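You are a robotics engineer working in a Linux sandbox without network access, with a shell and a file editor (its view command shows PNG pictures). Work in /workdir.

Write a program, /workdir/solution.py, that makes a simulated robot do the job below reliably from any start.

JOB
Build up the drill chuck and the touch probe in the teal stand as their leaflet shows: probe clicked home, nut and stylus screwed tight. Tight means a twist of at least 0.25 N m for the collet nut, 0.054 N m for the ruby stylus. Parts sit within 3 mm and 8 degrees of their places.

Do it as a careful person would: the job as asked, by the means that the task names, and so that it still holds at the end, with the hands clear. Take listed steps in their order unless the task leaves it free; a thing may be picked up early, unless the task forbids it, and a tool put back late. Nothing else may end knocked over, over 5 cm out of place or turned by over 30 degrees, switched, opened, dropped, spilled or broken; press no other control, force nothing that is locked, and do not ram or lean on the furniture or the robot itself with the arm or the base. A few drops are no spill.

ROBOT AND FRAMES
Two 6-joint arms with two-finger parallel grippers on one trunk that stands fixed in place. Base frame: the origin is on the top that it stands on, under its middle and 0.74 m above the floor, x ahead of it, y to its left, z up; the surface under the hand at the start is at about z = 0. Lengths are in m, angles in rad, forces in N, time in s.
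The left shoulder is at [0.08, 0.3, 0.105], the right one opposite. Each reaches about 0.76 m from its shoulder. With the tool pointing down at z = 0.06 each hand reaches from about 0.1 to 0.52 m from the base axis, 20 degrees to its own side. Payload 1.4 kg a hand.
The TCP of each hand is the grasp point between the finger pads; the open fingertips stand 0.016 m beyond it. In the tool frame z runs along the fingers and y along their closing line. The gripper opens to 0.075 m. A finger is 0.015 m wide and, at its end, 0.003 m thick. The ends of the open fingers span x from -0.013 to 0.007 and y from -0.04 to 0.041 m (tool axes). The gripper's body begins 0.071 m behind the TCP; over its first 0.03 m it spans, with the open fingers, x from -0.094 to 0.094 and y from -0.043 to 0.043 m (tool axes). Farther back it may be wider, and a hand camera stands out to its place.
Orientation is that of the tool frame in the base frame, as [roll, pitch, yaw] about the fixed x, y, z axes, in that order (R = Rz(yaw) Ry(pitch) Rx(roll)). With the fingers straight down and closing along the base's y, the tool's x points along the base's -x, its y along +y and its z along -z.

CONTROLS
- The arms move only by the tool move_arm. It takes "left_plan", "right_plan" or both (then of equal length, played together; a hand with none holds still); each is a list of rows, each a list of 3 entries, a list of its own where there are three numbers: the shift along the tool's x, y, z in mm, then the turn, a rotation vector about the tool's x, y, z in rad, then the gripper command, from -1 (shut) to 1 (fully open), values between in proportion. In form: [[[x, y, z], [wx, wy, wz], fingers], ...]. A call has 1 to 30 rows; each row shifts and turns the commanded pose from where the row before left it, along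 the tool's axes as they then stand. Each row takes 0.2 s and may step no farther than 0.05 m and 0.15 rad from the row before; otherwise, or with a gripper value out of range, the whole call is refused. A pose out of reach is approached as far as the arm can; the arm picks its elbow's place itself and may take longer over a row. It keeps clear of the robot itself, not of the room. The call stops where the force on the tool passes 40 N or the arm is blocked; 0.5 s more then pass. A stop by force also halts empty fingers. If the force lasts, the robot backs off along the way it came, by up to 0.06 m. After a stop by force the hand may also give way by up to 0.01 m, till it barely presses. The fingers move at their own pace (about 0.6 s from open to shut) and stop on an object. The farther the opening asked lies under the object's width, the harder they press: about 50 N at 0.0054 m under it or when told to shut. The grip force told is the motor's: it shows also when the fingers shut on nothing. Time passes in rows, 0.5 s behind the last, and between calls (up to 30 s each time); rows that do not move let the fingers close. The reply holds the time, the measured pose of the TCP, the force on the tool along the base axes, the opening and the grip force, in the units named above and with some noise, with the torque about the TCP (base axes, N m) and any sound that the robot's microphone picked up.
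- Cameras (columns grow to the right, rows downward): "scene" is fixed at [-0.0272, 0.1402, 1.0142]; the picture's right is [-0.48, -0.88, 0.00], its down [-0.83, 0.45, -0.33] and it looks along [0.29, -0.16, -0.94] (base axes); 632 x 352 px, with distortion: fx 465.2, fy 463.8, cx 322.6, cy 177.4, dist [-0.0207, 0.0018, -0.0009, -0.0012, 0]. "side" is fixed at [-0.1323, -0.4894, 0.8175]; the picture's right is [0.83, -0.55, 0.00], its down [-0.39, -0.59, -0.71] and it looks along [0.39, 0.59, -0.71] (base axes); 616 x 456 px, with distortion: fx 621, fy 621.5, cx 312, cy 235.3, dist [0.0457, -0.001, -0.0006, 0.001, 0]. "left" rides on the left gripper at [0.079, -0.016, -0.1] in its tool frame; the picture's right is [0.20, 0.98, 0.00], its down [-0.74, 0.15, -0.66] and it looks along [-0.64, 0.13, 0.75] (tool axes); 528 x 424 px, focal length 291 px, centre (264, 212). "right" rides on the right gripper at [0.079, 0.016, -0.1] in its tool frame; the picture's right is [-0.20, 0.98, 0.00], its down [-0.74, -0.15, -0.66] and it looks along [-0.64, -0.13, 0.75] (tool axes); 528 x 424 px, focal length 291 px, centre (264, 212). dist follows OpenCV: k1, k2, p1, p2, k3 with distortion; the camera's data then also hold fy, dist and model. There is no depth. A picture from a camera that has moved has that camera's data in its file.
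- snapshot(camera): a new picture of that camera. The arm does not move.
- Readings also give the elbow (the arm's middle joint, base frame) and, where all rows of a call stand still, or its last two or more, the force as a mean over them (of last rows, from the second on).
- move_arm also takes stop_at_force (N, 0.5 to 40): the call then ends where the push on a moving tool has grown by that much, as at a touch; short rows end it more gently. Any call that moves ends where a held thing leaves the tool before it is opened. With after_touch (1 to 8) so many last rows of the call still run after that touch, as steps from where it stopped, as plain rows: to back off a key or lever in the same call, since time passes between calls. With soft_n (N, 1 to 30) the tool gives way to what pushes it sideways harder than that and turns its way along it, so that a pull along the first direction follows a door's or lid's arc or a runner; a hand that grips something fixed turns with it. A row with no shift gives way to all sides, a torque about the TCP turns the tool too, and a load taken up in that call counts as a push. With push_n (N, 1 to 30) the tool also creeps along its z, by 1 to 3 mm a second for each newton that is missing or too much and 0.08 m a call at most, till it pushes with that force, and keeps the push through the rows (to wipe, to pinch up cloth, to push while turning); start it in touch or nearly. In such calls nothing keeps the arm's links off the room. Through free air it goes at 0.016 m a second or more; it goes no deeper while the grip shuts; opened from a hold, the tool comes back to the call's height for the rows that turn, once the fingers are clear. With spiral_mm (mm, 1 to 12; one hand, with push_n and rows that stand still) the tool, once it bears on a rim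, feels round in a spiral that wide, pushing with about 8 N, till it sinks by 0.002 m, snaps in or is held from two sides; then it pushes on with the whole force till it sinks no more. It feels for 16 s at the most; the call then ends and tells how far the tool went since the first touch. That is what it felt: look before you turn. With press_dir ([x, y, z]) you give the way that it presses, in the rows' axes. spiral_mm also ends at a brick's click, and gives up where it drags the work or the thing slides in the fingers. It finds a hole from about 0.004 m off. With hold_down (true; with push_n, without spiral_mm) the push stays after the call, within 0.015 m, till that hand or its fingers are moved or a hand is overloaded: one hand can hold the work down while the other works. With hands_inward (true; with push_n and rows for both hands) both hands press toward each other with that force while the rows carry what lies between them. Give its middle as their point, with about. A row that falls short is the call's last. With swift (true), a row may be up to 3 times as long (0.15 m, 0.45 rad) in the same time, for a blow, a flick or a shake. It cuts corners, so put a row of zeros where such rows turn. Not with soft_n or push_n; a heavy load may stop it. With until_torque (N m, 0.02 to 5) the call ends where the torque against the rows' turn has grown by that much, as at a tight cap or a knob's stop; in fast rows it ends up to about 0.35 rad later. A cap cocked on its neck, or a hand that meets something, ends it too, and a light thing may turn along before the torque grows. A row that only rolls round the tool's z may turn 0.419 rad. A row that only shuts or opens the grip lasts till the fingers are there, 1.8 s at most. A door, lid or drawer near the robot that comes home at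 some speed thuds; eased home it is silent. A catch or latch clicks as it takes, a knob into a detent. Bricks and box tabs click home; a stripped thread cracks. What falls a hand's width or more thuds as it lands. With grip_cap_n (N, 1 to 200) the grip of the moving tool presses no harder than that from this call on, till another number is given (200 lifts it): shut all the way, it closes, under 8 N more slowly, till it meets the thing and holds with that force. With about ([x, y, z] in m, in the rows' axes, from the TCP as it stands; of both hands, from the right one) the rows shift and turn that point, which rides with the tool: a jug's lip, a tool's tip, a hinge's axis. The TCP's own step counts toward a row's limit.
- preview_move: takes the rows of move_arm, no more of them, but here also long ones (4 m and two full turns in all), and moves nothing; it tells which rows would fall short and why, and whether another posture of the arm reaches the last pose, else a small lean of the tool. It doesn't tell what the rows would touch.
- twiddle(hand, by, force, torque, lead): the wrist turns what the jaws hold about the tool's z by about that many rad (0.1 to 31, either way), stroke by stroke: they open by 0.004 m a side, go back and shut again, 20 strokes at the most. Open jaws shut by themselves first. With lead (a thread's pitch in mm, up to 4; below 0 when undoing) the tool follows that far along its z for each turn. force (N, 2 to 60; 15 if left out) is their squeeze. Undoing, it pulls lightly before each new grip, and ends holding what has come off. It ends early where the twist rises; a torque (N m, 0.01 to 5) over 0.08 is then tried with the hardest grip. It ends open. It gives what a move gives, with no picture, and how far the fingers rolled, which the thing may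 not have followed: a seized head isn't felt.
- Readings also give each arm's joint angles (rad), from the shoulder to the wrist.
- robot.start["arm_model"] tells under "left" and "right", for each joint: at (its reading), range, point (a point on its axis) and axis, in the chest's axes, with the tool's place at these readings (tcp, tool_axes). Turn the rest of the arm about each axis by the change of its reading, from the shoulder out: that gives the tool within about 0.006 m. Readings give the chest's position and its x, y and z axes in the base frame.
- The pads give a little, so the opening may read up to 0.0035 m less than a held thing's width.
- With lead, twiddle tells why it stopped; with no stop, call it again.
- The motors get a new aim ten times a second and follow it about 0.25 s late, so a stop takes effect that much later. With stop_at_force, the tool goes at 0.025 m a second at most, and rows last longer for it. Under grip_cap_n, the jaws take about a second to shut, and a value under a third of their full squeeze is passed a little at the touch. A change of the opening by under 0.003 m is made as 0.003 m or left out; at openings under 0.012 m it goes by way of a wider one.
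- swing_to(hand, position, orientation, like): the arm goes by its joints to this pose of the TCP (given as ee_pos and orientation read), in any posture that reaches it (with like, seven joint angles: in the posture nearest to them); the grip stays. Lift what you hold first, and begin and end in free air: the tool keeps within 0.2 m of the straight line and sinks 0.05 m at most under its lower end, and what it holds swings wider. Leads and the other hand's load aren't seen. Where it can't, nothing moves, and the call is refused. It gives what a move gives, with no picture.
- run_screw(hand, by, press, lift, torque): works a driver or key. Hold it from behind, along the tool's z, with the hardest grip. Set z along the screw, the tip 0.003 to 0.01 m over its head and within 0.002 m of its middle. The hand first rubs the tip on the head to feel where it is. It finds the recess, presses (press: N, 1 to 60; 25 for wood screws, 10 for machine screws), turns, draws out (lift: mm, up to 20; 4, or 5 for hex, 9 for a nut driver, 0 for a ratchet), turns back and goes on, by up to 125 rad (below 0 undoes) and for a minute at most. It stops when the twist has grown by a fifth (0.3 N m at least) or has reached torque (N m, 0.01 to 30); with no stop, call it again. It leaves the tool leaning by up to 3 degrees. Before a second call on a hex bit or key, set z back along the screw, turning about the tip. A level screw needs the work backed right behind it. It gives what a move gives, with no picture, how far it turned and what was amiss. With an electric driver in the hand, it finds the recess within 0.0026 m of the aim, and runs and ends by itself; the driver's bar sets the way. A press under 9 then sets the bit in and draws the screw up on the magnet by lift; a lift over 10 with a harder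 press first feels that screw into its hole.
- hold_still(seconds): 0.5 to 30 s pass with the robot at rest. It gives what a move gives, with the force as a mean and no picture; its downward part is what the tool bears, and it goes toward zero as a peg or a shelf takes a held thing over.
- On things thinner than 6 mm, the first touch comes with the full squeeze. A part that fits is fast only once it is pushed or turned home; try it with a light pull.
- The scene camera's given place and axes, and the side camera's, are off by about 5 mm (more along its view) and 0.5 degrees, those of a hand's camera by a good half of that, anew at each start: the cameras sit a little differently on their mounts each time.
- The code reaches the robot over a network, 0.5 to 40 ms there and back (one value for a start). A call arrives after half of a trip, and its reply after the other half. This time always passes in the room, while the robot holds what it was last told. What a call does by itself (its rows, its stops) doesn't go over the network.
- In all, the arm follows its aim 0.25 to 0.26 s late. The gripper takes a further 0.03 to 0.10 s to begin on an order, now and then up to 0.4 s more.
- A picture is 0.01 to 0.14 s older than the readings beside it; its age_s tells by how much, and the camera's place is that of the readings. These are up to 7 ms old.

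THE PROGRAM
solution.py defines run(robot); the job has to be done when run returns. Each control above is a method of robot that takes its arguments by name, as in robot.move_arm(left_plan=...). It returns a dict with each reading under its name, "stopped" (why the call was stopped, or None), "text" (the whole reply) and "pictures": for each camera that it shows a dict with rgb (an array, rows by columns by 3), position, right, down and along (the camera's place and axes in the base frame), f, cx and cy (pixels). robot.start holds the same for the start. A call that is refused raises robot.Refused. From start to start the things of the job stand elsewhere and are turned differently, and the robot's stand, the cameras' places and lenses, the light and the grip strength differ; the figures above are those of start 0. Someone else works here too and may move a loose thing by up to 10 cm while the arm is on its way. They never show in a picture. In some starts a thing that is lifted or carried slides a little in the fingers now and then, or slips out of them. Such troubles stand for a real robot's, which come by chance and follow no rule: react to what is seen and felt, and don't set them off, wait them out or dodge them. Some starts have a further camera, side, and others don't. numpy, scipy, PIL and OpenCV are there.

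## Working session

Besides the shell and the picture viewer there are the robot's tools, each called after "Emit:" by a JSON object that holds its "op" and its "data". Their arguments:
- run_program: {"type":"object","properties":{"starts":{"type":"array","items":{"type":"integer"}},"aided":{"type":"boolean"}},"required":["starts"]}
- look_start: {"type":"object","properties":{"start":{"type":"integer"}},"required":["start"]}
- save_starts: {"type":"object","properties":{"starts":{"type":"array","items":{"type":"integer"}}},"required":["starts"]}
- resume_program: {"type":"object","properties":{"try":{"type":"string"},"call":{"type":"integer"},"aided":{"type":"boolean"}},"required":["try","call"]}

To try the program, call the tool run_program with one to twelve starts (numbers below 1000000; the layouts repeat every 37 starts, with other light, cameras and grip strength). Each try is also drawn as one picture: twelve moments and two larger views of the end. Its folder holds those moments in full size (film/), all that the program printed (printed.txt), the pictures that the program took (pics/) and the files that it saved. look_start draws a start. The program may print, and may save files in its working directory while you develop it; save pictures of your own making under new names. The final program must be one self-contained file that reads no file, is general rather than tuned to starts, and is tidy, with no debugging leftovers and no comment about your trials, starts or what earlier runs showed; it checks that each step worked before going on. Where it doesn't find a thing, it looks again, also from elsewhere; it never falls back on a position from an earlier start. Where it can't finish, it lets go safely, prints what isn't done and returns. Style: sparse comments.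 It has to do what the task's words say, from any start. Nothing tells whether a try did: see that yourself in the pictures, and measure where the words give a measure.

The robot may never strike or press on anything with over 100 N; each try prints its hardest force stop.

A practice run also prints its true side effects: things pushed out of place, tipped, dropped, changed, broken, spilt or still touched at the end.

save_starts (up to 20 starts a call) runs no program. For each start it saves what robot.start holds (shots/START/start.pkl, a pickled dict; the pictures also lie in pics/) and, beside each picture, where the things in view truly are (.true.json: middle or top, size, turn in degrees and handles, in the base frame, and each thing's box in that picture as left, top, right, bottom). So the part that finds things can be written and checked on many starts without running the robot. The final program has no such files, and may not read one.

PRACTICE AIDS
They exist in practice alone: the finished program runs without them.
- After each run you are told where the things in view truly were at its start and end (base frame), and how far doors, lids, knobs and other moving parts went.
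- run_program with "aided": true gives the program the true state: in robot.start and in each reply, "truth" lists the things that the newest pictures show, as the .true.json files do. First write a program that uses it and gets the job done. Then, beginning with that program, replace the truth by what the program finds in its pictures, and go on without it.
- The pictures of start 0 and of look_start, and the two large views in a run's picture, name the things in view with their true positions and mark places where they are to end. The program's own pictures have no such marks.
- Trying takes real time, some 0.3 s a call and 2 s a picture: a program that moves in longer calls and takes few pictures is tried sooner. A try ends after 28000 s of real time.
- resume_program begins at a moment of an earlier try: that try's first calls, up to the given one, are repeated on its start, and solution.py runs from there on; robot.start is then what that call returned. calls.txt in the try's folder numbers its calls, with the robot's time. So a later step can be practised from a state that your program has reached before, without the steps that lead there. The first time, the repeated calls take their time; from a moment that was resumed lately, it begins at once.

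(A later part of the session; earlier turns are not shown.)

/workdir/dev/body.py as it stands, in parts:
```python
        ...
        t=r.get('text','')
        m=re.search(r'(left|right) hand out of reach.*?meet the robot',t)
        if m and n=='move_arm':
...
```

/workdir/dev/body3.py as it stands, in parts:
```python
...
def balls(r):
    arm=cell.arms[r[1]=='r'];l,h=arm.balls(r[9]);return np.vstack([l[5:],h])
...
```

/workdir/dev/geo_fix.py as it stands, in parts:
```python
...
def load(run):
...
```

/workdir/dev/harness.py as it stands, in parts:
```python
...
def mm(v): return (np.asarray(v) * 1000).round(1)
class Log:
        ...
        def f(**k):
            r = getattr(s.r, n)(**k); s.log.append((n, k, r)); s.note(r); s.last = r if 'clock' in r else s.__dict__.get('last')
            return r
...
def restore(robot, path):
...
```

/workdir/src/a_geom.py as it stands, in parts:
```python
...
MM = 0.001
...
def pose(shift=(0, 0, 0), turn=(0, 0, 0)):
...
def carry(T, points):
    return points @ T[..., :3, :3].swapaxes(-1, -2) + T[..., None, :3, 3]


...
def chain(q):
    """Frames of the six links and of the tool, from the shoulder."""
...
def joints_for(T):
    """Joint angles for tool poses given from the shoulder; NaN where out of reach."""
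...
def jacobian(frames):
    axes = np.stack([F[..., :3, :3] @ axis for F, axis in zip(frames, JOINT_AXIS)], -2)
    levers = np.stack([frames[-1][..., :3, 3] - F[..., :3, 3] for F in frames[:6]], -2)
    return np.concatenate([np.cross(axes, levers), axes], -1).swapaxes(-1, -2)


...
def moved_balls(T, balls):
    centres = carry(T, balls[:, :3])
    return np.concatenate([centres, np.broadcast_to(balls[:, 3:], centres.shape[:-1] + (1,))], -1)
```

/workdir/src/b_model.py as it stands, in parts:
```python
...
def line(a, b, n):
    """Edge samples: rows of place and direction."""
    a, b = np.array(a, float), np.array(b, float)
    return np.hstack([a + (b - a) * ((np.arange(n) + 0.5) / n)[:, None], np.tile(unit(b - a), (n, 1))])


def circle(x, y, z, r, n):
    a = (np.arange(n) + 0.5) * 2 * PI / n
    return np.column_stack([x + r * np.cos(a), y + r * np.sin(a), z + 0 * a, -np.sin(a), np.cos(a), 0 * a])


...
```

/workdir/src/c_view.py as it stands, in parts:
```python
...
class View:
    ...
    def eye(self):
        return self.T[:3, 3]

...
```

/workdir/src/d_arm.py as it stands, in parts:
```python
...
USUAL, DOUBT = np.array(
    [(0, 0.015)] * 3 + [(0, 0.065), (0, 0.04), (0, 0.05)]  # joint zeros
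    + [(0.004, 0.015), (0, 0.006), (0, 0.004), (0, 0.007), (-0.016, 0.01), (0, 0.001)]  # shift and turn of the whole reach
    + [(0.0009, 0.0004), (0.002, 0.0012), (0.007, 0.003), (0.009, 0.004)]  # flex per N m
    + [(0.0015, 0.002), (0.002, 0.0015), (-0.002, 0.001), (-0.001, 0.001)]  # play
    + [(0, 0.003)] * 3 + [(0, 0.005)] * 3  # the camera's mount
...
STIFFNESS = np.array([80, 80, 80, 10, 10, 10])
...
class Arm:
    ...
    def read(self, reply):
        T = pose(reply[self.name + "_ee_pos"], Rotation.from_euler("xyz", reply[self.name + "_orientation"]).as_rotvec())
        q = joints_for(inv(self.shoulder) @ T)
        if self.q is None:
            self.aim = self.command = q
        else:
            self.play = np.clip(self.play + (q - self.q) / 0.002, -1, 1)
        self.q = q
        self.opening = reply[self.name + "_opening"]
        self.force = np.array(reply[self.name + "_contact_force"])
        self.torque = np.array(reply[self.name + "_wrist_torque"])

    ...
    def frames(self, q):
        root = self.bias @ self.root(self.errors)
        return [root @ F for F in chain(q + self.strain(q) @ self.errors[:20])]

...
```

View /workdir/tmp/m.png

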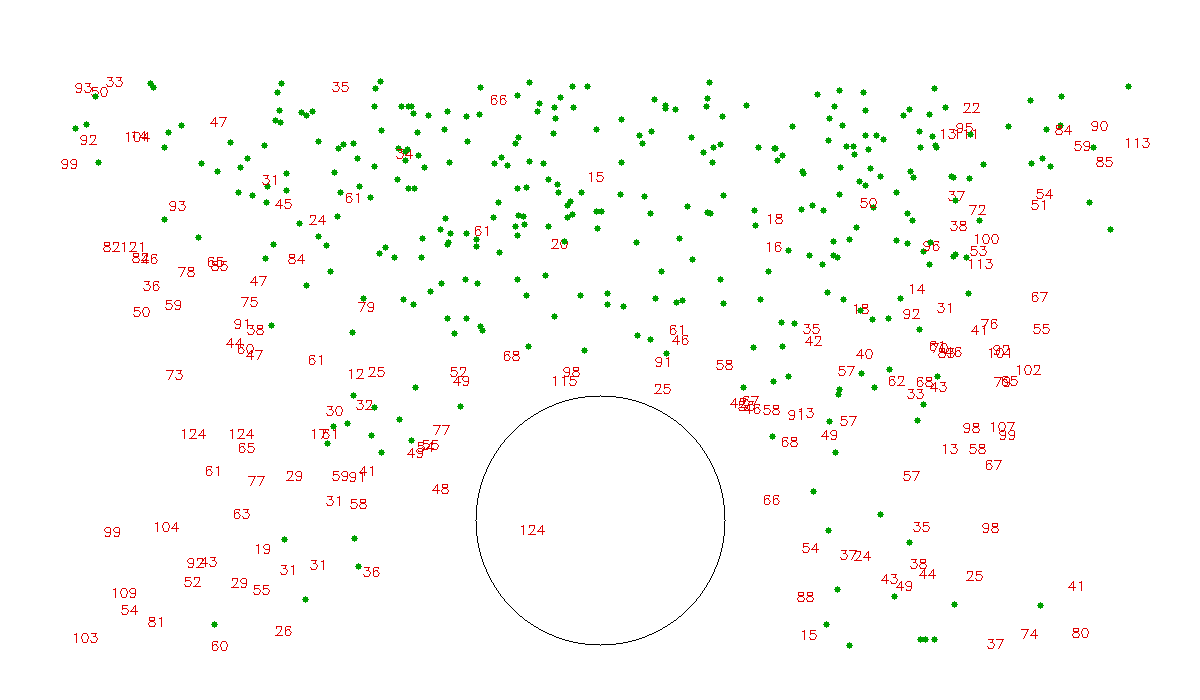

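```bash
cd /workdir && cat > dev/body5.py <<'EOF'
exec(open('/workdir/dev/lib.py').read())
cell,ex=restore(None,'/workdir/runs/030_start20/before_chuck.pkl')
cell.robot_pose=np.eye(4)
for a in cell.arms: a.errors=0*USUAL;a.bias=np.eye(4);a.load=None;a.opening=.075
S=pickle.load(open('/workdir/tmp/body2.pkl','rb'))
from scipy.optimize import minimize
K=np.array([s[0] for s in S])==1
side=np.array([1 if s[1]=='left' else -1 for s in S])
H=np.array([cell.arms[s[1]=='right'].balls(s[2])[1] for s in S]);H[...,1]*=side[:,None]
T=np.array([cell.arms[s[1]=='right'].frames(s[2])[-1] for s in S])
def cap(b,x,y,z1): return np.linalg.norm(np.stack([b[...,0]-x,b[...,1]-y,np.maximum(b[...,2]-z1,0)],-1),axis=-1)-b[...,3]
def parts(p,B): return np.array([cap(B,0,0,p[0]).min(1)-p[1],cap(B,.06,.3,p[2]).min(1)-p[3],cap(B,.06,-.3,p[4]).min(1)-p[5]])
def loss(p,B):
    d=parts(p,B).min(0);return np.abs(d[K]).sum()+np.maximum(-d[~K],0).sum()
res=minimize(loss,[.1,.05,.1,.08,.1,.08],args=(H,),method='Powell');p=res.x;print(mm(p),res.fun/K.sum())
D=parts(p,H)
for j in range(3):
    sel=K&(D.argmin(0)==j);print(j,np.sort(mm(D[j,sel])).round().astype(int))
    sel=~K&(D.argmin(0)==j);print('  ok',np.sort(mm(D[j,sel])).round().astype(int)[:10])
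for i in np.flatnonzero(K&(D.min(0)>.012))[:30]:
    j=D[:,i].argmin();c=[(0,0),(.06,.3),(.06,-.3)][j];k=cap(H[i],*c,.1).argmin()
    print(j,mm(D[j,i]),k,mm(H[i,k]).round(),'tool',mm(carry(inv(T[i]),np.array([[c[0],c[1]*side[i],.07]]))[0]).round(),S[i][2].round(2))
EOF
python dev/body5.py
```

```text
[57.6 43.9 90.6 74.1 40.4 81.5] 0.009512091144673588
0 [-8 -7 -7 -7 -7 -6 -5 -5 -4 -3 -3 -3 -2 -2  0  0  0  0  0  0  0  1  1  1  2  2  2  2  3  4  4  4  4  4  5  5  5  5  6  8  9 11 12 15 16 23 26 26]
  ok [-9 -7 -5 -3 -3 -3 -2 -2 -2 -2]
1 [-17 -16 -15 -14 -13 -13 -12 -12 -12 -10 -10 -10  -9  -8  -8  -7  -7  -7  -7  -6  -6  -6  -6  -6  -6  -6  -6  -5  -5  -5  -5  -5  -4  -4  -4  -3  -3  -2  -2  -2  -2  -1  -1  -1   0   0   0   0   0
   0   1   1   2   2   3   4   4   5   5   5   5   5   5   6   6   6   7   7   8   8   8   9   9   9  10  10  10  10  11  11  12  12  12  12  13  14  14  15  16  16  17  18  18  18  19  20  20  20
  22  23  24  24  24  25  25  26  28]
  ok [-18 -14 -12 -11 -10  -9  -6  -6  -6  -6]
2 [-14 -13 -12 -10  -9  -5  -4   0   3   4   5  10  24  24  27  27]
  ok [ 0  3  4 10 16 16 21 21 23 24]
2 23.7 46 [ 105. -204.   72.    4.] tool [ -41. -125.   63.] [-1.26  0.56 -0.08 -0.91 -0.38  0.61]
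1 13.6 37 [ 20. 205.  75.  16.] tool [ 63. 126. -86.] [-2.13 -0.65  1.08 -0.74  0.17  0.95]
2 27.0 72 [ 100. -207.  139.   16.] tool [ -39. -144.   24.] [-1.46  0.63 -0.36 -0.44  0.02  1.08]
1 16.5 108 [ 47. 260. 194.  21.] tool [133.  17.   8.] [-2.15 -0.37  0.7  -0.23 -0.52 -0.49]
1 26.4 33 [107. 194.  60.  16.] tool [-58. 167. -79.] [-1.26 -0.4   1.04 -0.75 -0.06  1.62]
1 27.8 36 [ 62. 183.  67.  16.] tool [ -21.  160. -106.] [-1.52 -0.73  1.14 -0.83  0.14  1.48]
1 16.7 108 [ 73. 189.  73.  21.] tool [ 129.   43. -191.] [-0.67 -0.57  1.25 -1.38 -0.54  0.33]
1 18.9 108 [157. 252. 127.  21.] tool [  67. -137.  -91.] [-1.44 -0.49  1.05 -0.79  0.26 -0.77]
0 23.1 41 [56. 38. 71.  2.] tool [ 58. -31.  55.] [-1.03 -0.46  1.06 -0.77 -0.64  1.79]
1 19.8 108 [  5. 221. 154.  21.] tool [  89.  110. -116.] [-1.03 -0.48  1.1  -0.83 -0.77  0.41]
0 26.1 108 [ 80. -36.  82.  21.] tool [153. -70. -89.] [-1.29  0.48  0.22 -1.36 -0.63  0.27]
1 24.3 37 [ 54. 186.  79.  16.] tool [ 19. 164. -71.] [-1.61 -0.51  1.   -0.69  0.22  1.33]
1 24.1 37 [ 51. 187.  84.  16.] tool [ 43. 156. -42.] [-1.53 -0.28  0.9  -0.6  -0.07  1.02]
1 15.0 108 [ 55. 283. 199.  21.] tool [120.  -9.  17.] [-2.03 -0.57  0.73 -0.28 -0.15 -0.23]
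1 14.2 36 [ 22. 204.  91.  16.] tool [-26. 159. -58.] [-1.5  -0.44  0.99 -0.58 -0.41  1.15]
0 15.0 108 [-38. -63.  89.  21.] tool [  76.   54. -134.] [-1.54  0.21  0.59 -1.61  0.13  1.02]
1 16.1 37 [ 73. 200. 120.  16.] tool [103.  84. -38.] [-1.82 -0.64  0.91 -0.51  0.19  0.66]
1 12.5 75 [ 69. 208. 134.  16.] tool [  59. -129.   -3.] [-1.37 -0.51  0.8  -0.37 -0.18 -1.07]
2 27.3 32 [  51. -219.  142.   16.] tool [-122.   36.   41.] [ 1.45  0.54 -0.08 -0.93  0.22 -0.08]
1 13.0 35 [105. 208.  99.  16.] tool [-54. 155. -80.] [ 1.76 -0.55  1.05 -0.54 -0.73  1.1 ]
1 18.4 108 [ 91. 274. 196.  21.] tool [127. -17.  13.] [ 0.97 -0.36  0.71 -0.22  0.47  0.47]
1 19.9 108 [-51. 288. 117.  21.] tool [  72. -103. -122.] [ 1.87 -0.81  1.2  -0.88  0.32 -0.63]
1 23.2 108 [127. 227. 156.  21.] tool [ 79. 138. -58.] [ 1.64 -0.17  0.91 -0.63 -0.47  0.54]
1 25.0 75 [ 78. 187.  72.  16.] tool [  17. -157. -100.] [ 1.15 -0.66  1.1  -0.81  0.14 -1.14]
2 23.7 50 [  85. -195.   66.    4.] tool [ -32. -141.   39.] [ 1.5   0.4   0.14 -0.93  0.18  1.71]
0 16.0 108 [ 18. -54. 115.  21.] tool [ 138.  -32. -108.] [ 1.35  0.36  0.37 -1.43  0.36 -0.82]
1 21.5 71 [ 46. 190.  73.  16.] tool [ -59. -150. -110.] [ 2.01 -0.86  1.18 -0.81 -0.21 -1.75]
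1 25.1 75 [ 56. 193. 135.  16.] tool [110. -71.  -7.] [ 2.05 -0.39  0.8  -0.38 -0.33 -0.76]
1 19.8 72 [ 42. 192.  81.  16.] tool [ -54. -163.  -61.] [ 1.66 -0.49  1.01 -0.64  0.14 -1.54]
1 17.7 70 [ 68. 193.  73.  16.] tool [-135. -129. -109.] [ 0.86 -0.52  1.12 -0.73  0.82 -1.79]
```

```bash
cd /workdir && cat > dev/body6.py <<'EOF'
exec(open('/workdir/dev/body5.py').read().split('def cap')[0])
from scipy.optimize import least_squares
def cap(b,x,y,z1): return np.linalg.norm(np.stack([b[...,0]-x,b[...,1]-y,np.maximum(b[...,2]-z1,0)],-1),axis=-1)-b[...,3]
def parts(p):
    s=p[5:].reshape(-1,4)
    b=np.array([moved_balls(t,s*[1,k,1,1]) for t,k in zip(T,side)]) if 0 else None
    c=carry(T,s[None,:,:3]*np.c_[0*side+1,side,0*side+1][:,None]);c[...,1]*=side[:,None]
    B=np.concatenate([c,np.broadcast_to(s[:,3:],c.shape[:2]+(1,))],-1)
    return np.array([cap(B,0,0,p[0]).min(1)-p[1],cap(B,p[4],.3,p[2]).min(1)-.05,cap(B,p[4],-.3,p[3]).min(1)-.05])
def res(p):
    d=parts(p).min(0);return np.where(K,d,np.minimum(d,0))
rng=np.random.default_rng(0)
for n in (1,2,3,4,6):
  best=None
  for t in range(25):
    s=np.c_[rng.uniform(-.08,.06,n),rng.normal(size=n)*.01,rng.uniform(-.15,0,n),np.full(n,.05)]
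    r=least_squares(res,np.r_[.08,.04,.1,.08,.06,s.ravel()],loss='soft_l1',f_scale=.003,max_nfev=80)
    if best is None or r.cost<best.cost: best=r
  print(n,mm(np.abs(best.fun).sum()/K.sum()),mm(np.abs(best.fun).max()),mm(best.x[:5]),mm(best.x[5:].reshape(-1,4)).tolist())
EOF
python dev/body6.py
```

```text
1 13.1 50.5 [98.9 -6.6 50.4 37.  55.6] [[-20.4, -3.1, -61.2, 113.8]]
2 10.0 34.4 [100.1   5.2  76.7  50.4  54. ] [[87.7, -21.6, -92.4, 42.4], [-28.2, 0.4, -58.3, 102.1]]
3 9.1 32.6 [ 75.3  17.7 100.8 166.5  55.7] [[-36.3, 3.8, -82.8, 95.0], [85.2, -22.1, -107.2, 38.0], [-8.3, -3.0, -24.8, 73.2]]
4 8.4 29.8 [106.3   6.5  76.5  62.7  54.7] [[-20.9, -2.6, -54.1, 95.2], [103.0, -20.4, -69.9, 24.6], [-38.5, 9.0, -79.8, 96.5], [69.1, -18.8, -129.5, 48.9]]
6 7.8 31.2 [89.4  8.6 77.  51.  53.6] [[-6.8, -27.1, -65.9, 71.8], [102.5, -22.9, -75.5, 27.3], [72.2, -14.6, -141.6, 42.9], [-38.0, 22.3, -74.2, 85.4], [-69.6, -52.9, -52.2, 43.3], [-13.9, -1.4, -37.5, 86.8]]
```

```bash
cd /workdir && for s in 20 10 13; do echo "== $s"; awk '/===== stylus/{f=1} f' runs/030_start$s/dev.txt | grep -vE "^     fit|stroke|strain|leaflet" | head -48 | cut -c1-170; done
```

```text
== 20
===== stylus 1166.1 797 816
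state before_stylus clock 1166.1
  take stylus right at 8.0 lean -35.0 room 4.8 True 0.68 [ 0.5  0.1 -0.   0.4 -0.9  0. ]
  at tcp [   0.8 -208.6   40.1] miss [ 0.1  0.2  0.3  2.3 -1.4 -2. ] lag [ 3.9 -7.1 14.  -2.9  0.9 -2.2] [-2.  -2.7 -1.3] F [-0.8  1.9  0.2] open 26.0
  shut tcp [   1.2 -209.1   40.2] miss [-0.3  0.7  0.2  3.7 -2.4 -2.8] lag [ 6.3 -5.7 13.1 -2.8  0.9 -6.2] [-2.4 -2.2 -1.4] F [-0.7  0.8  0. ] open 13.6
  hold stylus True 0.81 [ -1.2   0.   -0.8  -2.2 -10.9   0. ]
  hold stylus True 0.76 [-0.1 -0.2 -0.3  1.6  3.6 -0. ]
  host 0.89 [-0.1 -0.   0.2 -3.2  3.6 -0. ]
  sight 3 0.72 [-0.7  1.1  0.7  0.7 11.3  0. ]
    stylus true [  0.  -46.5 207. ] 1 -59.0 mine-true (array([-0.5,  1. ,  0.5]), 1)
  host 0.89 [-0.  -0.  -0.1 -1.   1.  -0. ]
  sight 2 0.68 [-0.1  0.   0.1  3.2  0.1 -0. ]
    stylus true [  1.  -48.5 196. ] 1 -59.0 mine-true (array([-1. ,  0.9,  0.2]), 0)
  hover tcp [ -1.8 -48.  189. ] miss [-0.1  0.6 -0.1  0.6 -1.8  3. ] lag [  4.1 -11.5  14.2  -5.2  -2.    1.9] [-1.6 -1.6  0.1] F [-0.1  1.2 -1.5] open 13.6
     low [0.2 0.6 5.2] [ 0.8 -2.9] 0.9 [-0.2  1.8  0.8]
     low [ 1.1 -0.4  3.5] [-5.5 -2.6] 2.0 [ 0.8 -1.   0.4]
     low [ 1.5 -0.4  3.3] [-8.6 -4.3] 4.5 [-2.   3.1  5.1]
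  height 165.3
  standing 2 [(np.float64(0.19), np.float64(158.5)), (np.float64(0.35), np.float64(163.9))] [  4.  -45.5 163.9] [-25.8 -14.1]
    stylus true [122.  104.5   6. ] 94 89.0 mine-true (array([-118.7, -150.4,  184.4]), 2)
  standing 4 [(np.float64(0.31), np.float64(160.5)), (np.float64(0.32), np.float64(160.6))] [  4.4 -46.6 160.6] [-45.7 -12.9]
    stylus true [122.  104.5   6. ] 94 89.0 mine-true (array([-118.8, -151.4,  181. ]), 3)
  standing 6 [(np.float64(0.33), np.float64(161.7)), (np.float64(0.3), np.float64(160.5))] [  4.6 -47.2 161.7] [-39.5 -11.6]
    stylus true [122.  104.5   6. ] 94 89.0 mine-true (array([-118.5, -152. ,  182.2]), 2)
TROUBLE stylus 1261.0 the stylus isn't on its seat
 search stylus [ 0.0046 -0.0472  0.1617]
    stylus true [122.  104.5   6. ] 94 89.0 mine-true (array([ 0.9,  1.4, -0.7]), 93)
  take stylus left at 6.0 lean -105.0 room 2.3 False 0.78 [-0.5  0.3  0.1 -1.8  0.3  5.9]
  at tcp [122.1  85.6  19.3] miss [-0.3  0.4 -0.1 -4.7 -3.2  2.2] lag [ -2.1   3.    6.3 -11.1   4.6  -2.8] [ 0.5 -0.3 -2.4] F [0.1 0.5 0.1] open 22.1
  shut tcp [122.4  85.7  19. ] miss [-0.5  0.3  0.2 -4.7 -3.3  0.6] lag [ -2.8   1.7   7.1 -10.8   4.7  -4.1] [ 0.3 -0.4 -2.1] F [ 0.9 -0.7  0.6] open 12.9
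  hold stylus True 0.83 [-0.   0.5  1.2 45.8  0.7 12.6]
  put down [-18.8 322.4   7.6] [ 0.92 -0.38 -0.05] 11.6
  hold stylus False 0.82 [ -0.   -0.2  -0.4 -13.7 -34.4   4.1]
     low [ 0.5  0.6 35.8] [ 926.1 -374.4] 1.0 [2.2 2.6 1.2]
     low [-0.2  0.6 24.3] [ 924.5 -377.4] 1.3 [-0.4 -0.7  2.5]
     low [-0.6 -0.2 16.2] [ 923.2 -380.1] 0.1 [-0.5  0.6  1.8]
     low [-0.  -0.9 13.3] [ 921.8 -384. ] 0.1 [ 0.7 -0.5 -0.3]
     low [ 0.2 -0.5 11. ] [ 922.2 -383.2] 0.6 [0.9 0.2 0.3]
     low [ 0.6 -0.7  9.1] [ 920.7 -387.1] 1.5 [-0.8  0.3  3.9]
     low [ 0.1 -0.6  7.8] [ 922.2 -383.4] 3.0 [-1.3  2.3  1.6]
    stylus true [  3.  309.5   6. ] 94 -23.0 mine-true (array([ 1.7,  1.8, -0. ]), 93)
  take stylus left at 8.0 lean 65.0 room 2.8 True 0.83 [-0.4  0.4  0.1  1.9  5.6 -9.7]
  at tcp [ -9.9 318.1  19.1] miss [-0.  -0.4 -0.  -3.7  3.6 -0.7] lag [-1.4  5.9 -0.2 -4.9  5.2 -4.8] [ 0.7  0.8 -1.3] F [1.  0.  0.6] open 25.8
  shut tcp [-10.8 318.4  18.7] miss [ 0.8 -0.7  0.4 -1.3  2.6 -2.1] lag [-4.3  6.8 -3.4 -3.3  6.7 -2.4] [ 1.6  0.5 -0.9] F [1.4 0.3 1.1] open 12.9
  hold stylus True 0.86 [ 0.2  0.   0.9 -2.7 -5.8 -1.8]
  hold stylus False 0.87 [ 0.1  0.1 -0.   6.2 -0.6  0. ]
  host 0.85 [-0.1 -0.1  0.1  1.1  2.3 -0. ]
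  sight 2 0.8 [  0.6   0.9   0.2  38.2 -11.5   0.3]
== 10
===== stylus 992.1 685 682
state before_stylus clock 992.1
  take stylus right at 8.0 lean -35.0 room 4.8 True 0.75 [ 0.7  0.5 -0.1 -0.7 -1.2 -0. ]
  at tcp [   1.  -209.1   40. ] miss [-0.2  0.3  0.3 -0.2  2.6 -1.7] lag [  0.1  -0.1 -11.4  10.9   9.5   4. ] [-0.4  2.1  1.2] F [-1.8  0.3  1.1] open 25.9
  shut tcp [   0.9 -209.5   39.5] miss [-0.1  0.8  0.8  6.   0.5 -1.2] lag [-0.7 -4.7 -9.8  7.   9.4  4.6] [-0.1  2.4  1.8] F [-0.4 -1.6  0.3] open 13.9
  hold stylus True 0.86 [ -0.1  -0.3  -0.   -1.4 -10.6   0.1]
  hold stylus True 0.74 [-1.2  0.3 -0.4  1.8 43.8  0.3]
  host 0.88 [-0.8  0.6  0.7 -3.  -3.9  0. ]
  sight 3 0.8 [  0.3   0.1   0.3  -2.8 -15.9   0.1]
    stylus true [  1.  -46.5 206. ] 1 -70.0 mine-true (array([ 0.3, -0.1,  0.6]), 1)
  host 0.8 [ 0.1 -0.1 -0.1 -0.6 -0.1 -0. ]
  sight 2 0.82 [-0.1  0.1  0.2  0.8  3.7 -0. ]
    stylus true [ -1.  -47.5 194. ] 1 -71.0 mine-true (array([-0.1,  0.5,  1. ]), 0)
  hover tcp [ -4.2 -46.7 188.3] miss [-0.2 -0.2  0.1 -1.2  1.7  0.7] lag [-1.  -5.  -9.2  4.2  6.3  4.7] [-0.3  0.6  3.4] F [-0.1  1.6  1. ] open 13.9
     low [-0.  -0.2  4.5] [2.3 2.8] 0.4 [-0.8  0.6 -0.4]
     low [ 0.3 -0.3  4. ] [-2.7 -2.8] 2.7 [-0.5  0.6  0.7]
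     low [1.2 0.5 3.4] [-8.6 -7.5] 4.9 [0.  3.  3.4]
  height 165.4
  standing 2 [(np.float64(0.88), np.float64(163.8)), (np.float64(0.86), np.float64(164.4))] [  0.3 -45.2 163.8] [14.6 -0.3]
    stylus true [  1.  -45.5 190. ] 1 -70.0 mine-true (array([-0.3,  0.3,  0.3]), 1)
  turner left lean 26.0 span 110.0
   twist 0.092 
    probe true [  0.  -47.5 132. ] 0 171.0 mine-true (array([-0.5,  0.6,  1. ]), 0)
    chuck true [ 0.  46.5 71. ] 0 -92.0 mine-true (array([-0. ,  0.8, -0.1]), 0)
    stylus true [  0.  -47.5 187. ] 0 -77.0 mine-true (array([0.7, 2.3, 3.3]), 1)
  standing 1 [(np.float64(0.88), np.float64(161.2)), (np.float64(0.88), np.float64(161.3))] [ -0.3 -46.4 161.2] [-8.6 -7.3]
    stylus true [  0.  -47.5 187. ] 0 -77.0 mine-true (array([-0.6,  0.9,  0.6]), 1)
END 1317.8 895 949
== 13
===== stylus 1261.9 870 937
state before_stylus clock 1261.9
  take stylus left at 8.0 lean 15.0 room 3.0 True 0.78 [-0.5 -0.1 -0.   3.3 -2.6  0. ]
  at tcp [   0.2 -206.4   38.9] miss [-0.5  0.1  0.6  2.3  0.8  1.8] lag [ 0.5 -0.3 -1.1 -1.9  2.6  7.9] [ 0.7 -0.5  0.4] F [ 4.6 -2.8  0. ] open 26.4
  shut tcp [  -0.  -206.2   38.8] miss [-0.4 -0.2  0.7 -0.4 -0.4 -0.5] lag [ 0.8 -1.6  0.2 -4.8  1.   5.6] [ 0.9 -0.8  0.5] F [-0.7  0.3  0.2] open 13.2
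  hold stylus True 0.89 [ -0.6   0.6  -2.8 -43.9 -42.5   0.8]
  hold stylus True 0.85 [ 0.1  0.  -0.1 -1.  -8.7  0. ]
  host 0.87 [-0.   0.2  0.8 -1.6  4.3 -0. ]
  sight 3 0.82 [-0.1  0.1 -1.   6.3 23.5  0.2]
    stylus true [  2.  -47.5 203. ] 3 -65.0 mine-true (array([-1.5,  0.7,  1.4]), 1)
  host 0.86 [-0.1  0.1 -0.1 -0.7  3.1 -0. ]
  sight 2 0.86 [ 0.5 -0.1  0.3 -0.4 -1.6 -0. ]
    stylus true [  3.  -47.5 195. ] 2 -65.0 mine-true (array([-1.4,  0.6,  1.7]), 0)
  hover tcp [ -3.  -44.9 191.4] miss [-0.2 -0.2  0.2 -2.1 -1.4 -0.4] lag [ 3.7  5.7 -7.8  1.5 -0.8  3.8] [ 1.6 -0.1  0.9] F [-1.6 -0.4 -2.6] open 12.8
     low [0.7 0.  6.1] [-0.4 -1.4] 2.1 [-0.8 -1.1  1.2]
     low [ 0.3 -0.3  3. ] [ 3.9 -0.9] 1.8 [ 1.3 -0.5  1.8]
     low [-0.2 -0.8  2.8] [-1.3  5.1] 4.4 [ 3.  -0.1  6.3]
  height 164.8
  standing 2 [(np.float64(0.79), np.float64(163.0)), (np.float64(0.82), np.float64(164.3))] [  1.1 -47.1 164.3] [10.6  7.5]
    stylus true [  2.  -47.5 189. ] 2 -65.0 mine-true (array([-0.7,  0.6,  1.8]), 1)
  turner left lean 34.0 span 80.0
   twist 0.073 
    probe true [  0.  -47.5 132. ] 0 -131.0 mine-true (array([0.9, 0.8, 1.3]), 0)
    chuck true [ 0.  46.5 71. ] 0 -92.0 mine-true (array([0. , 0.3, 0.4]), 0)
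    stylus true [  0.  -47.5 187. ] 0 -112.0 mine-true (array([1.3, 0.6, 3.8]), 1)
  standing 1 [(np.float64(0.76), np.float64(160.2)), (np.float64(0.75), np.float64(161.0))] [  1.  -47.  160.2] [-1.9 -4.9]
    stylus true [  0.  -47.5 187. ] 0 -112.0 mine-true (array([ 0.9,  0.4, -0.3]), 0)
END 1581.6 1103 1225
```

```bash
cd /workdir && ls runs/030_start20 | grep -i stylus | tr '\n' ' '; python - <<'EOF'
import pickle,numpy as np
L=pickle.load(open('/workdir/runs/030_start20/log.pkl','rb'))
for i in range(830,847):
    n,k,r=L[i]
    print(i,n,len(k.get('right_plan',[])),r.get('clock'),r.get('right_ee_pos'),r.get('right_opening'),r.get('right_contact_force'),[l for l in r['text'].split('\n') if 'heard' in l], [ (t['centre'],t['tilt']) for t in r.get('truth') or [] if 'stylus' in t['name']])
EOF
cat dev/m.py
```

```text
075_take_stylus.jpg 076_hold_stylus.jpg 077_hold_stylus.jpg 078_sight_stylus0.jpg 079_sight_stylus1.jpg 080_sight_stylus2.jpg 081_sight_stylus0.jpg 082_sight_stylus1.jpg 083_stand_stylus0.jpg 084_stand_stylus1.jpg 085_stand_stylus0.jpg 086_stand_stylus1.jpg 087_stand_stylus2.jpg 088_stand_stylus3.jpg 089_stand_stylus0.jpg 090_stand_stylus1.jpg 091_stand_stylus2.jpg 092_stand_stylus3.jpg 093_stand_stylus4.jpg 094_stand_stylus5.jpg 095_take_stylus.jpg 096_hold_stylus.jpg 097_hold_stylus.jpg 098_laid_stylus.jpg 099_take_stylus.jpg 100_hold_stylus.jpg 101_hold_stylus.jpg 102_sight_stylus0.jpg 103_sight_stylus1.jpg 104_sight_stylus0.jpg 105_hold_stylus.jpg 106_sight_stylus0.jpg 107_sight_stylus1.jpg 108_sight_stylus0.jpg 109_stand_stylus0.jpg 110_stand_stylus0.jpg before_stylus.pkl 830 move_arm 1 1218.2 [0.2539, 0.0154, 0.1898] 0.0136 [-0.1, -1.0, -0.3] [] [([0.258, 0.021, 0.197], 1)]
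831 move_arm 1 1218.9 [0.2547, 0.0177, 0.1895] 0.0136 [-1.2, -5.4, -4.4] [] [([0.258, 0.024, 0.196], 0)]
832 move_arm 1 1219.7 [0.2543, 0.0177, 0.189] 0.0136 [1.1, 2.6, 2.2] [] [([0.258, 0.024, 0.196], 0)]
833 move_arm 1 1220.5 [0.2539, 0.0175, 0.1879] 0.0136 [0.2, -4.7, -2.5] [] [([0.257, 0.023, 0.195], 0)]
834 move_arm 1 1221.3 [0.2541, 0.0172, 0.1879] 0.0136 [-0.4, -0.7, -1.0] [] [([0.257, 0.023, 0.195], 0)]
835 move_arm 1 1222.0 [0.2545, 0.0169, 0.1885] 0.0136 [-0.6, 0.6, 0.3] [] [([0.258, 0.023, 0.195], 0)]
836 move_arm 1 1222.8 [0.2545, 0.0169, 0.1884] 0.0136 [-0.3, -0.4, -0.9] [] [([0.258, 0.023, 0.195], 0)]
837 move_arm 1 1223.5 [0.2553, 0.0158, 0.1888] 0.0136 [-0.1, 1.2, -1.5] [] [([0.259, 0.022, 0.195], 0)]
838 move_arm 1 1224.2 [0.2555, 0.017, 0.1869] 0.0136 [-0.2, 1.8, 0.8] [] [([0.259, 0.023, 0.194], 0)]
839 move_arm 1 1225.0 [0.2553, 0.0165, 0.1852] 0.0136 [0.8, -1.0, 0.4] [] [([0.259, 0.022, 0.192], 0)]
840 move_arm 1 1225.7 [0.2561, 0.0162, 0.1849] 0.0136 [-2.0, 3.1, 5.1] [] [([0.259, 0.023, 0.192], 1)]
841 move_arm 1 1226.4 [0.2582, 0.0171, 0.1865] 0.0136 [-0.7, 4.7, 2.0] [] [([0.261, 0.024, 0.193], 1)]
842 move_arm 1 1227.4 [0.2585, 0.0176, 0.1865] 0.0257 [-0.1, 0.7, -0.3] [] [([0.32, 0.035, 0.048], 154)]
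843 move_arm 7 1229.3 [0.2591, 0.0169, 0.2375] 0.0257 [-0.1, -3.7, -2.4] ['heard: thud'] [([0.379, 0.175, 0.006], 94)]
844 hold_still 0 1230.4 [0.259, 0.0169, 0.2376] 0.0257 [0.2, -2.1, -0.3] [] [([0.379, 0.175, 0.006], 94)]
845 snapshot 0 None None None None [] [([0.379, 0.175, 0.006], 94)]
846 snapshot 0 None None None None [] [([0.379, 0.175, 0.006], 94)]
import sys,glob,cv2,numpy as np
D=sorted(glob.glob('/workdir/runs/*'))[-1]
a=sys.argv[1:]
if a and a[0][0].isdigit() and '_start' in a[0]: D='/workdir/runs/'+a.pop(0)
fs=[f for n in a for f in sorted(glob.glob(D+'/'+n+('' if '.' in n else '.jpg')))]
ims=[cv2.imread(f) for f in fs];n=len(ims);cols=1 if n==1 else 2 if n<=4 else 3 if n<=9 else 4
w=min(1056,1600//cols);ims=[cv2.resize(i,(w,int(i.shape[0]*w/i.shape[1])),interpolation=cv2.INTER_AREA) for i in ims];h=max(i.shape[0] for i in ims)
for i,f in zip(ims,fs): cv2.putText(i,f.split('/')[-1][:-4],(4,14),0,.5,(0,255,255),1)
ims=[cv2.copyMakeBorder(i,0,h-i.shape[0],0,0,0) for i in ims]
while len(ims)%cols: ims.append(ims[0]*0)
cv2.imwrite('/workdir/tmp/m.png',np.vstack([np.hstack(ims[r:r+cols]) for r in range(0,len(ims),cols)]))
```

```bash
cd /workdir && cat > dev/cmd.py <<'EOF'
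exec(open('/workdir/dev/lib.py').read())
run=sys.argv[1]
L=pickle.load(open(f'/workdir/runs/{run}/log.pkl','rb'))
def Tof(r,n): return pose(r[n+'_ee_pos'],Rotation.from_euler('xyz',r[n+'_orientation']).as_rotvec())
im=np.full((1000,1500,3),255,np.uint8)
for a,n in enumerate(('left','right')):
    sh=pose([.06,.3*(1-2*a),.105]);C=Tof(L[0][2],n);rows=[]
    for i,(c,k,r) in enumerate(L[1:],1):
        if n+'_ee_pos' not in r: continue
        ev=False
        for s,w,_ in k.get(n+'_plan',[]) if c=='move_arm' else []: C=C@pose(np.array(s)*MM,w)
        if c=='move_arm' and n+'_plan' in k and (r['stopped'] or 'out of reach' in r['text']): C=Tof(r,n);ev=True
        elif c=='move_arm' and r['stopped'] and 'held' in r['stopped']: C=Tof(r,n);ev=True
        q=joints_for(inv(sh)@Tof(r,n));qc=joints_for(inv(sh)@C)
        tau=np.r_[r[n+'_contact_force'],r[n+'_wrist_torque']]@jacobian(chain(q))
        rows.append((i,ev,qc-q,-tau/STIFFNESS,n+'_plan' in k))
    for j in range(6):
        y0=40+80*(6*a+j);cv2.line(im,(0,y0),(1500,y0),(200,200,200));cv2.putText(im,f'{n} J{j+1}',(0,y0-20),0,.4,(0,0,0))
        for i,ev,lag,t,mv in rows:
            x=int(i*1490/len(L))
            if ev: cv2.line(im,(x,y0-40),(x,y0+40),(0,200,0))
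            if np.isfinite(lag[j]) and mv:
                cv2.circle(im,(x,int(y0-np.clip((lag[j]-t[j])*1500,-40,40))),1,(0,0,255),-1)
                cv2.circle(im,(x,int(y0-np.clip(lag[j]*1500,-40,40))),1,(255,150,0),-1)
cv2.imwrite('/workdir/tmp/m.png',im)
EOF
python dev/cmd.py 030_start20
```

```text
(no output)
```

View /workdir/tmp/m.png

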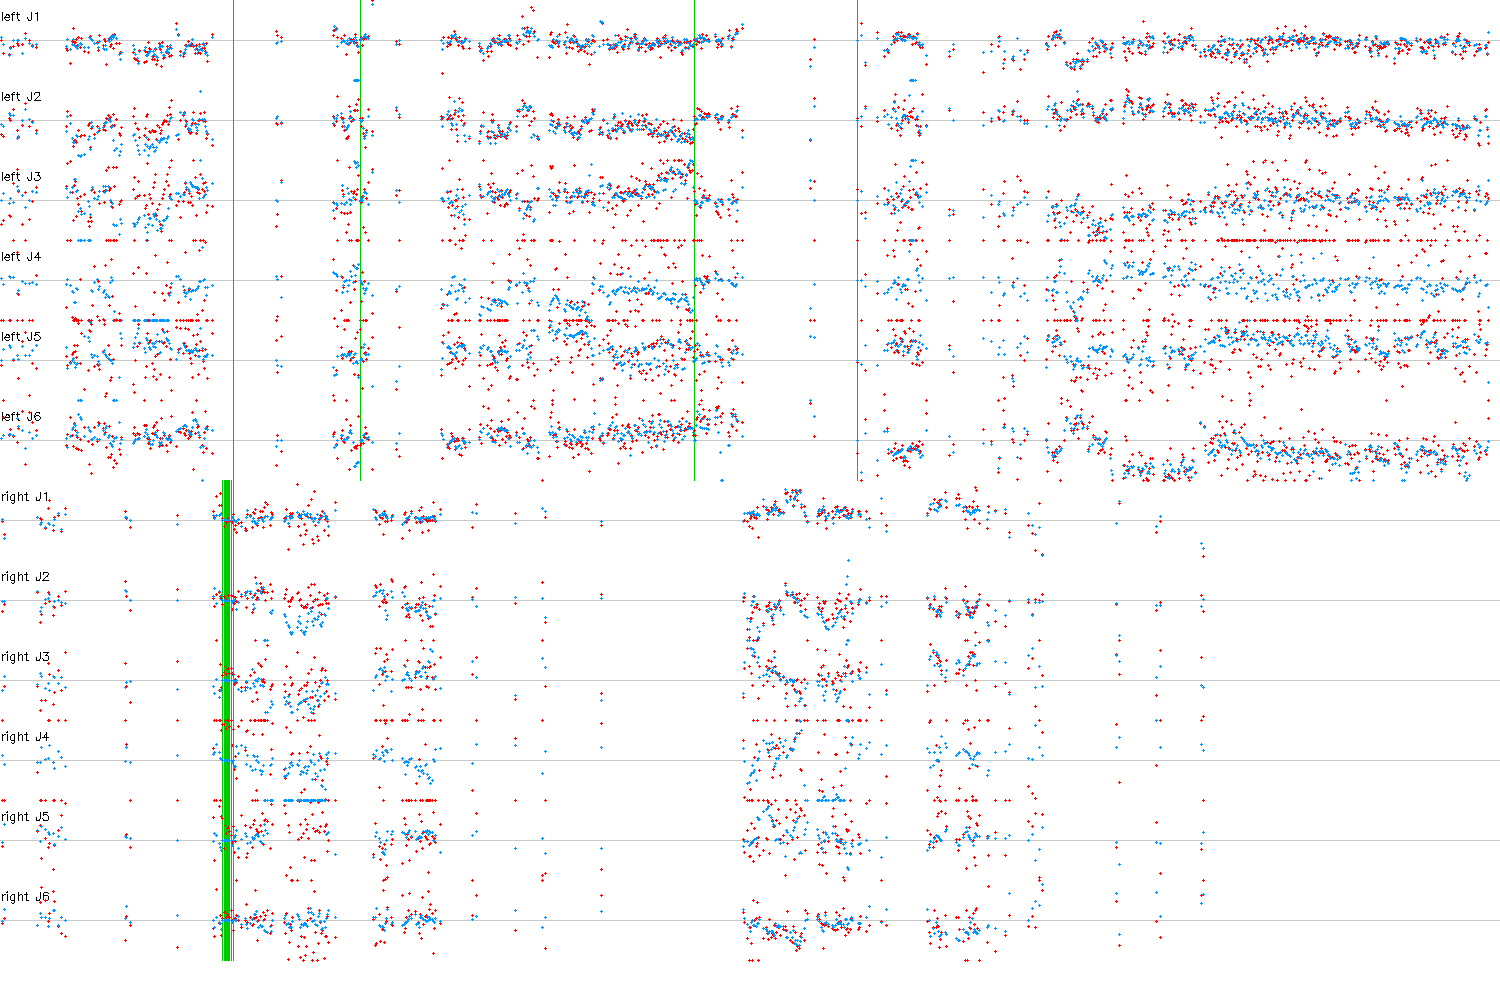

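```bash
cd /workdir && cat > dev/cmd2.py <<'EOF'
exec(open('/workdir/dev/lib.py').read())
def Tof(r,n): return pose(r[n+'_ee_pos'],Rotation.from_euler('xyz',r[n+'_orientation']).as_rotvec())
Ls=[pickle.load(open(f'/workdir/runs/{run}/log.pkl','rb')) for run in ('030_start20','030_start10','030_start9')]
print(Ls[0][831][2]['text'])
def test(f,post=lambda C:C):
  out=[]
  for L in Ls:
   for a,n in enumerate(('left','right')):
    sh=pose([.06,.3*(1-2*a),.105]);C=Tof(L[0][2],n);lags=[]
    for i,(c,k,r) in enumerate(L[1:],1):
        if c!='move_arm' or n+'_plan' not in k: continue
        for s,w,_ in k[n+'_plan']: C=C@f(np.array(s),np.array(w))
        C=post(C)
        if r['stopped'] or 'out of reach' in r['text']: C=Tof(r,n)
        lags.append(joints_for(inv(sh)@C)-joints_for(inv(sh)@Tof(r,n)))
    out.append(np.nanmedian(np.abs(lags),0))
  return mm(np.mean(out,0))
print('plain',test(lambda s,w:pose(s*MM,w)))
for a,b in ((0,9),(1,9),(9,2),(9,3),(9,4),(1,3),(2,4)): print(a,b,test(lambda s,w:pose(s.round(a)*MM,w.round(b))))
print('turn first',test(lambda s,w:pose(turn=w)@pose(s*MM)))
print('dead',test(lambda s,w:pose(s*MM*(norm(s)>.05),w*(norm(w)>1e-3))))
EOF
python dev/cmd2.py
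```

```text
clock: 1218.9
left_ee_pos: [0.3108, 0.0849, 0.2494]
left_orientation: [-2.981, -0.797, -1.775]
left_contact_force: [0.7, -0.5, -0.1]
left_wrist_torque: [0.0, 0.04, 0.02]
left_opening: 0.0502
left_grasp_force: 0.1
left_joint angles: [0.248, -0.099, 0.0, 1.768, 1.203, 0.798, 1.792]
left_elbow: [0.054, 0.302, 0.3677]
right_ee_pos: [0.2547, 0.0177, 0.1895]
right_orientation: [-3.091, -0.593, -0.073]
right_contact_force: [-1.2, -5.4, -4.4]
right_wrist_torque: [0.06, -0.1, -0.02]
right_opening: 0.0136
right_grasp_force: 60.4
right_joint angles: [1.368, 0.162, 0.0, 1.607, 1.225, 2.149, -1.758]
right_elbow: [0.073, -0.2389, 0.3661]
right joints allow a turn about the tool's z of: [4.014, -0.175]
chest position: [-0.0001, 0.0001, 0.1048]
chest axes: [[1.0, 0.0, 0.0], [0.0, 1.0, 0.0], [0.0, 0.0, 1.0]]
stops so far: 1, the hardest at 40 N
plain [3.6 5.3 5.9 5.6 5.3 4.8]
0 9 [36.7 27.7 33.9 28.2 17.4 31.8]
1 9 [2.4 4.7 4.9 5.4 4.9 3.9]
9 2 [ 60.2  76.4  58.8  98.9  97.3 135.5]
9 3 [ 5.  10.9 11.3 12.3 11.6  7.6]
9 4 [3.8 5.4 5.8 5.8 5.2 4.9]
1 3 [ 5.1 10.  11.3 13.7 11.4  7.7]
2 4 [4.  5.5 5.9 5.7 5.2 5. ]
turn first [928.3 181.8 252.  229.3 243.4 836.6]
dead [3.4 5.5 6.2 6.  5.6 5.2]
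```

```bash
cd /workdir && sed -i '/^print(Ls/d; /^for a,b in/d; /^print(.turn first/d; /^print(.dead/d' dev/cmd2.py && cat >> dev/cmd2.py <<'EOF'
for st in (1e-9,1e-4,2e-4,5e-4,np.radians(.01),np.radians(.05),1e-3): print(st,test(lambda s,w:pose(s.round(1)*MM,np.rint(w/st)*st)))
EOF
python dev/cmd2.py
```

```text
plain [3.6 5.3 5.9 5.6 5.3 4.8]
1e-09 [2.4 4.7 4.9 5.4 4.9 3.9]
0.0001 [2.5 4.8 5.1 5.6 4.9 4. ]
0.0002 [2.6 4.8 4.8 5.3 5.3 4.1]
0.0005 [3.2 6.8 7.4 6.6 5.  5.9]
0.00017453292519943296 [2.5 4.8 5.3 5.3 4.5 3.9]
0.0008726646259971648 [ 3.7  7.5  9.5  9.5 10.2  6.9]
0.001 [ 5.1 10.  11.3 13.7 11.4  7.7]
```

```bash
cd /workdir && sed -i '/^for st in (1e-9/d' dev/cmd2.py && cat >> dev/cmd2.py <<'EOF'
def R(a,b): return lambda C: pose(C[:3,3].round(a),Rotation.from_euler('xyz',Rotation.from_matrix(C[:3,:3]).as_euler('xyz').round(b)).as_rotvec())
for a,b in ((4,9),(4,3),(4,4),(5,4),(9,3)):
    print(a,b,test(lambda s,w:pose(s*MM,w),R(a,b)),test(lambda s,w:pose(s.round(1)*MM,w),R(a,b)))
print('trunc',test(lambda s,w:pose(np.trunc(s*10)/10*MM,w)),test(lambda s,w:pose(s.round(1)*MM,np.trunc(w*1e4)/1e4)))
print('euler',test(lambda s,w:pose(s.round(1)*MM,Rotation.from_euler('xyz',w).as_rotvec())))
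print('half',test(lambda s,w:pose(turn=w/2)@pose(s*MM)@pose(turn=w/2)))
EOF
python dev/cmd2.py; grep -m3 -n "move_arm" runs/030_start20/calls.txt | cut -c1-400
```

```text
plain [3.6 5.3 5.9 5.6 5.3 4.8]
4 9 [3.8 5.4 5.6 5.8 5.4 4.9] [2.5 4.7 5.  5.6 4.8 4.1]
4 3 [4.3 6.1 6.5 6.3 6.1 5. ] [3.1 5.1 6.2 6.5 5.6 4.7]
4 4 [4.1 5.5 5.9 5.8 5.5 5.1] [2.5 4.8 5.  5.5 4.9 4. ]
5 4 [3.7 5.3 5.9 5.7 5.4 4.7] [2.4 4.7 5.  5.4 5.  3.8]
9 3 [3.9 5.6 6.8 6.2 5.9 4.7] [2.9 5.1 6.2 6.3 5.7 4.5]
trunc [ 5.4 12.  12.6 14.9  5.5  6.1] [3.2 5.3 6.  6.3 6.7 4. ]
euler [ 37.5  63.4  84.1 103.5  61.5  28.3]
half [400.3 216.7 138.8 113.5 122.1 334.2]
1:1 4.1 s move_arm
2:2 5.5 s move_arm
3:3 8.1 s move_arm
```

```bash
cd /workdir && sed -i 's/C=C@pose(np.array(s)\*MM,w)/C=C@pose(np.array(s).round(1)*MM,w)/; /lag\[j\]-t\[j\]/d' dev/cmd.py && python dev/cmd.py 030_start10 && cp tmp/m.png tmp/a.png && python dev/cmd.py 030_start20 && python -c "
import cv2,numpy as np
a=cv2.imread('tmp/a.png');b=cv2.imread('tmp/m.png');cv2.imwrite('tmp/m.png',cv2.resize(np.hstack([a,b]),(2000,1000),interpolation=cv2.INTER_AREA))"
```

```text
(no output)
```

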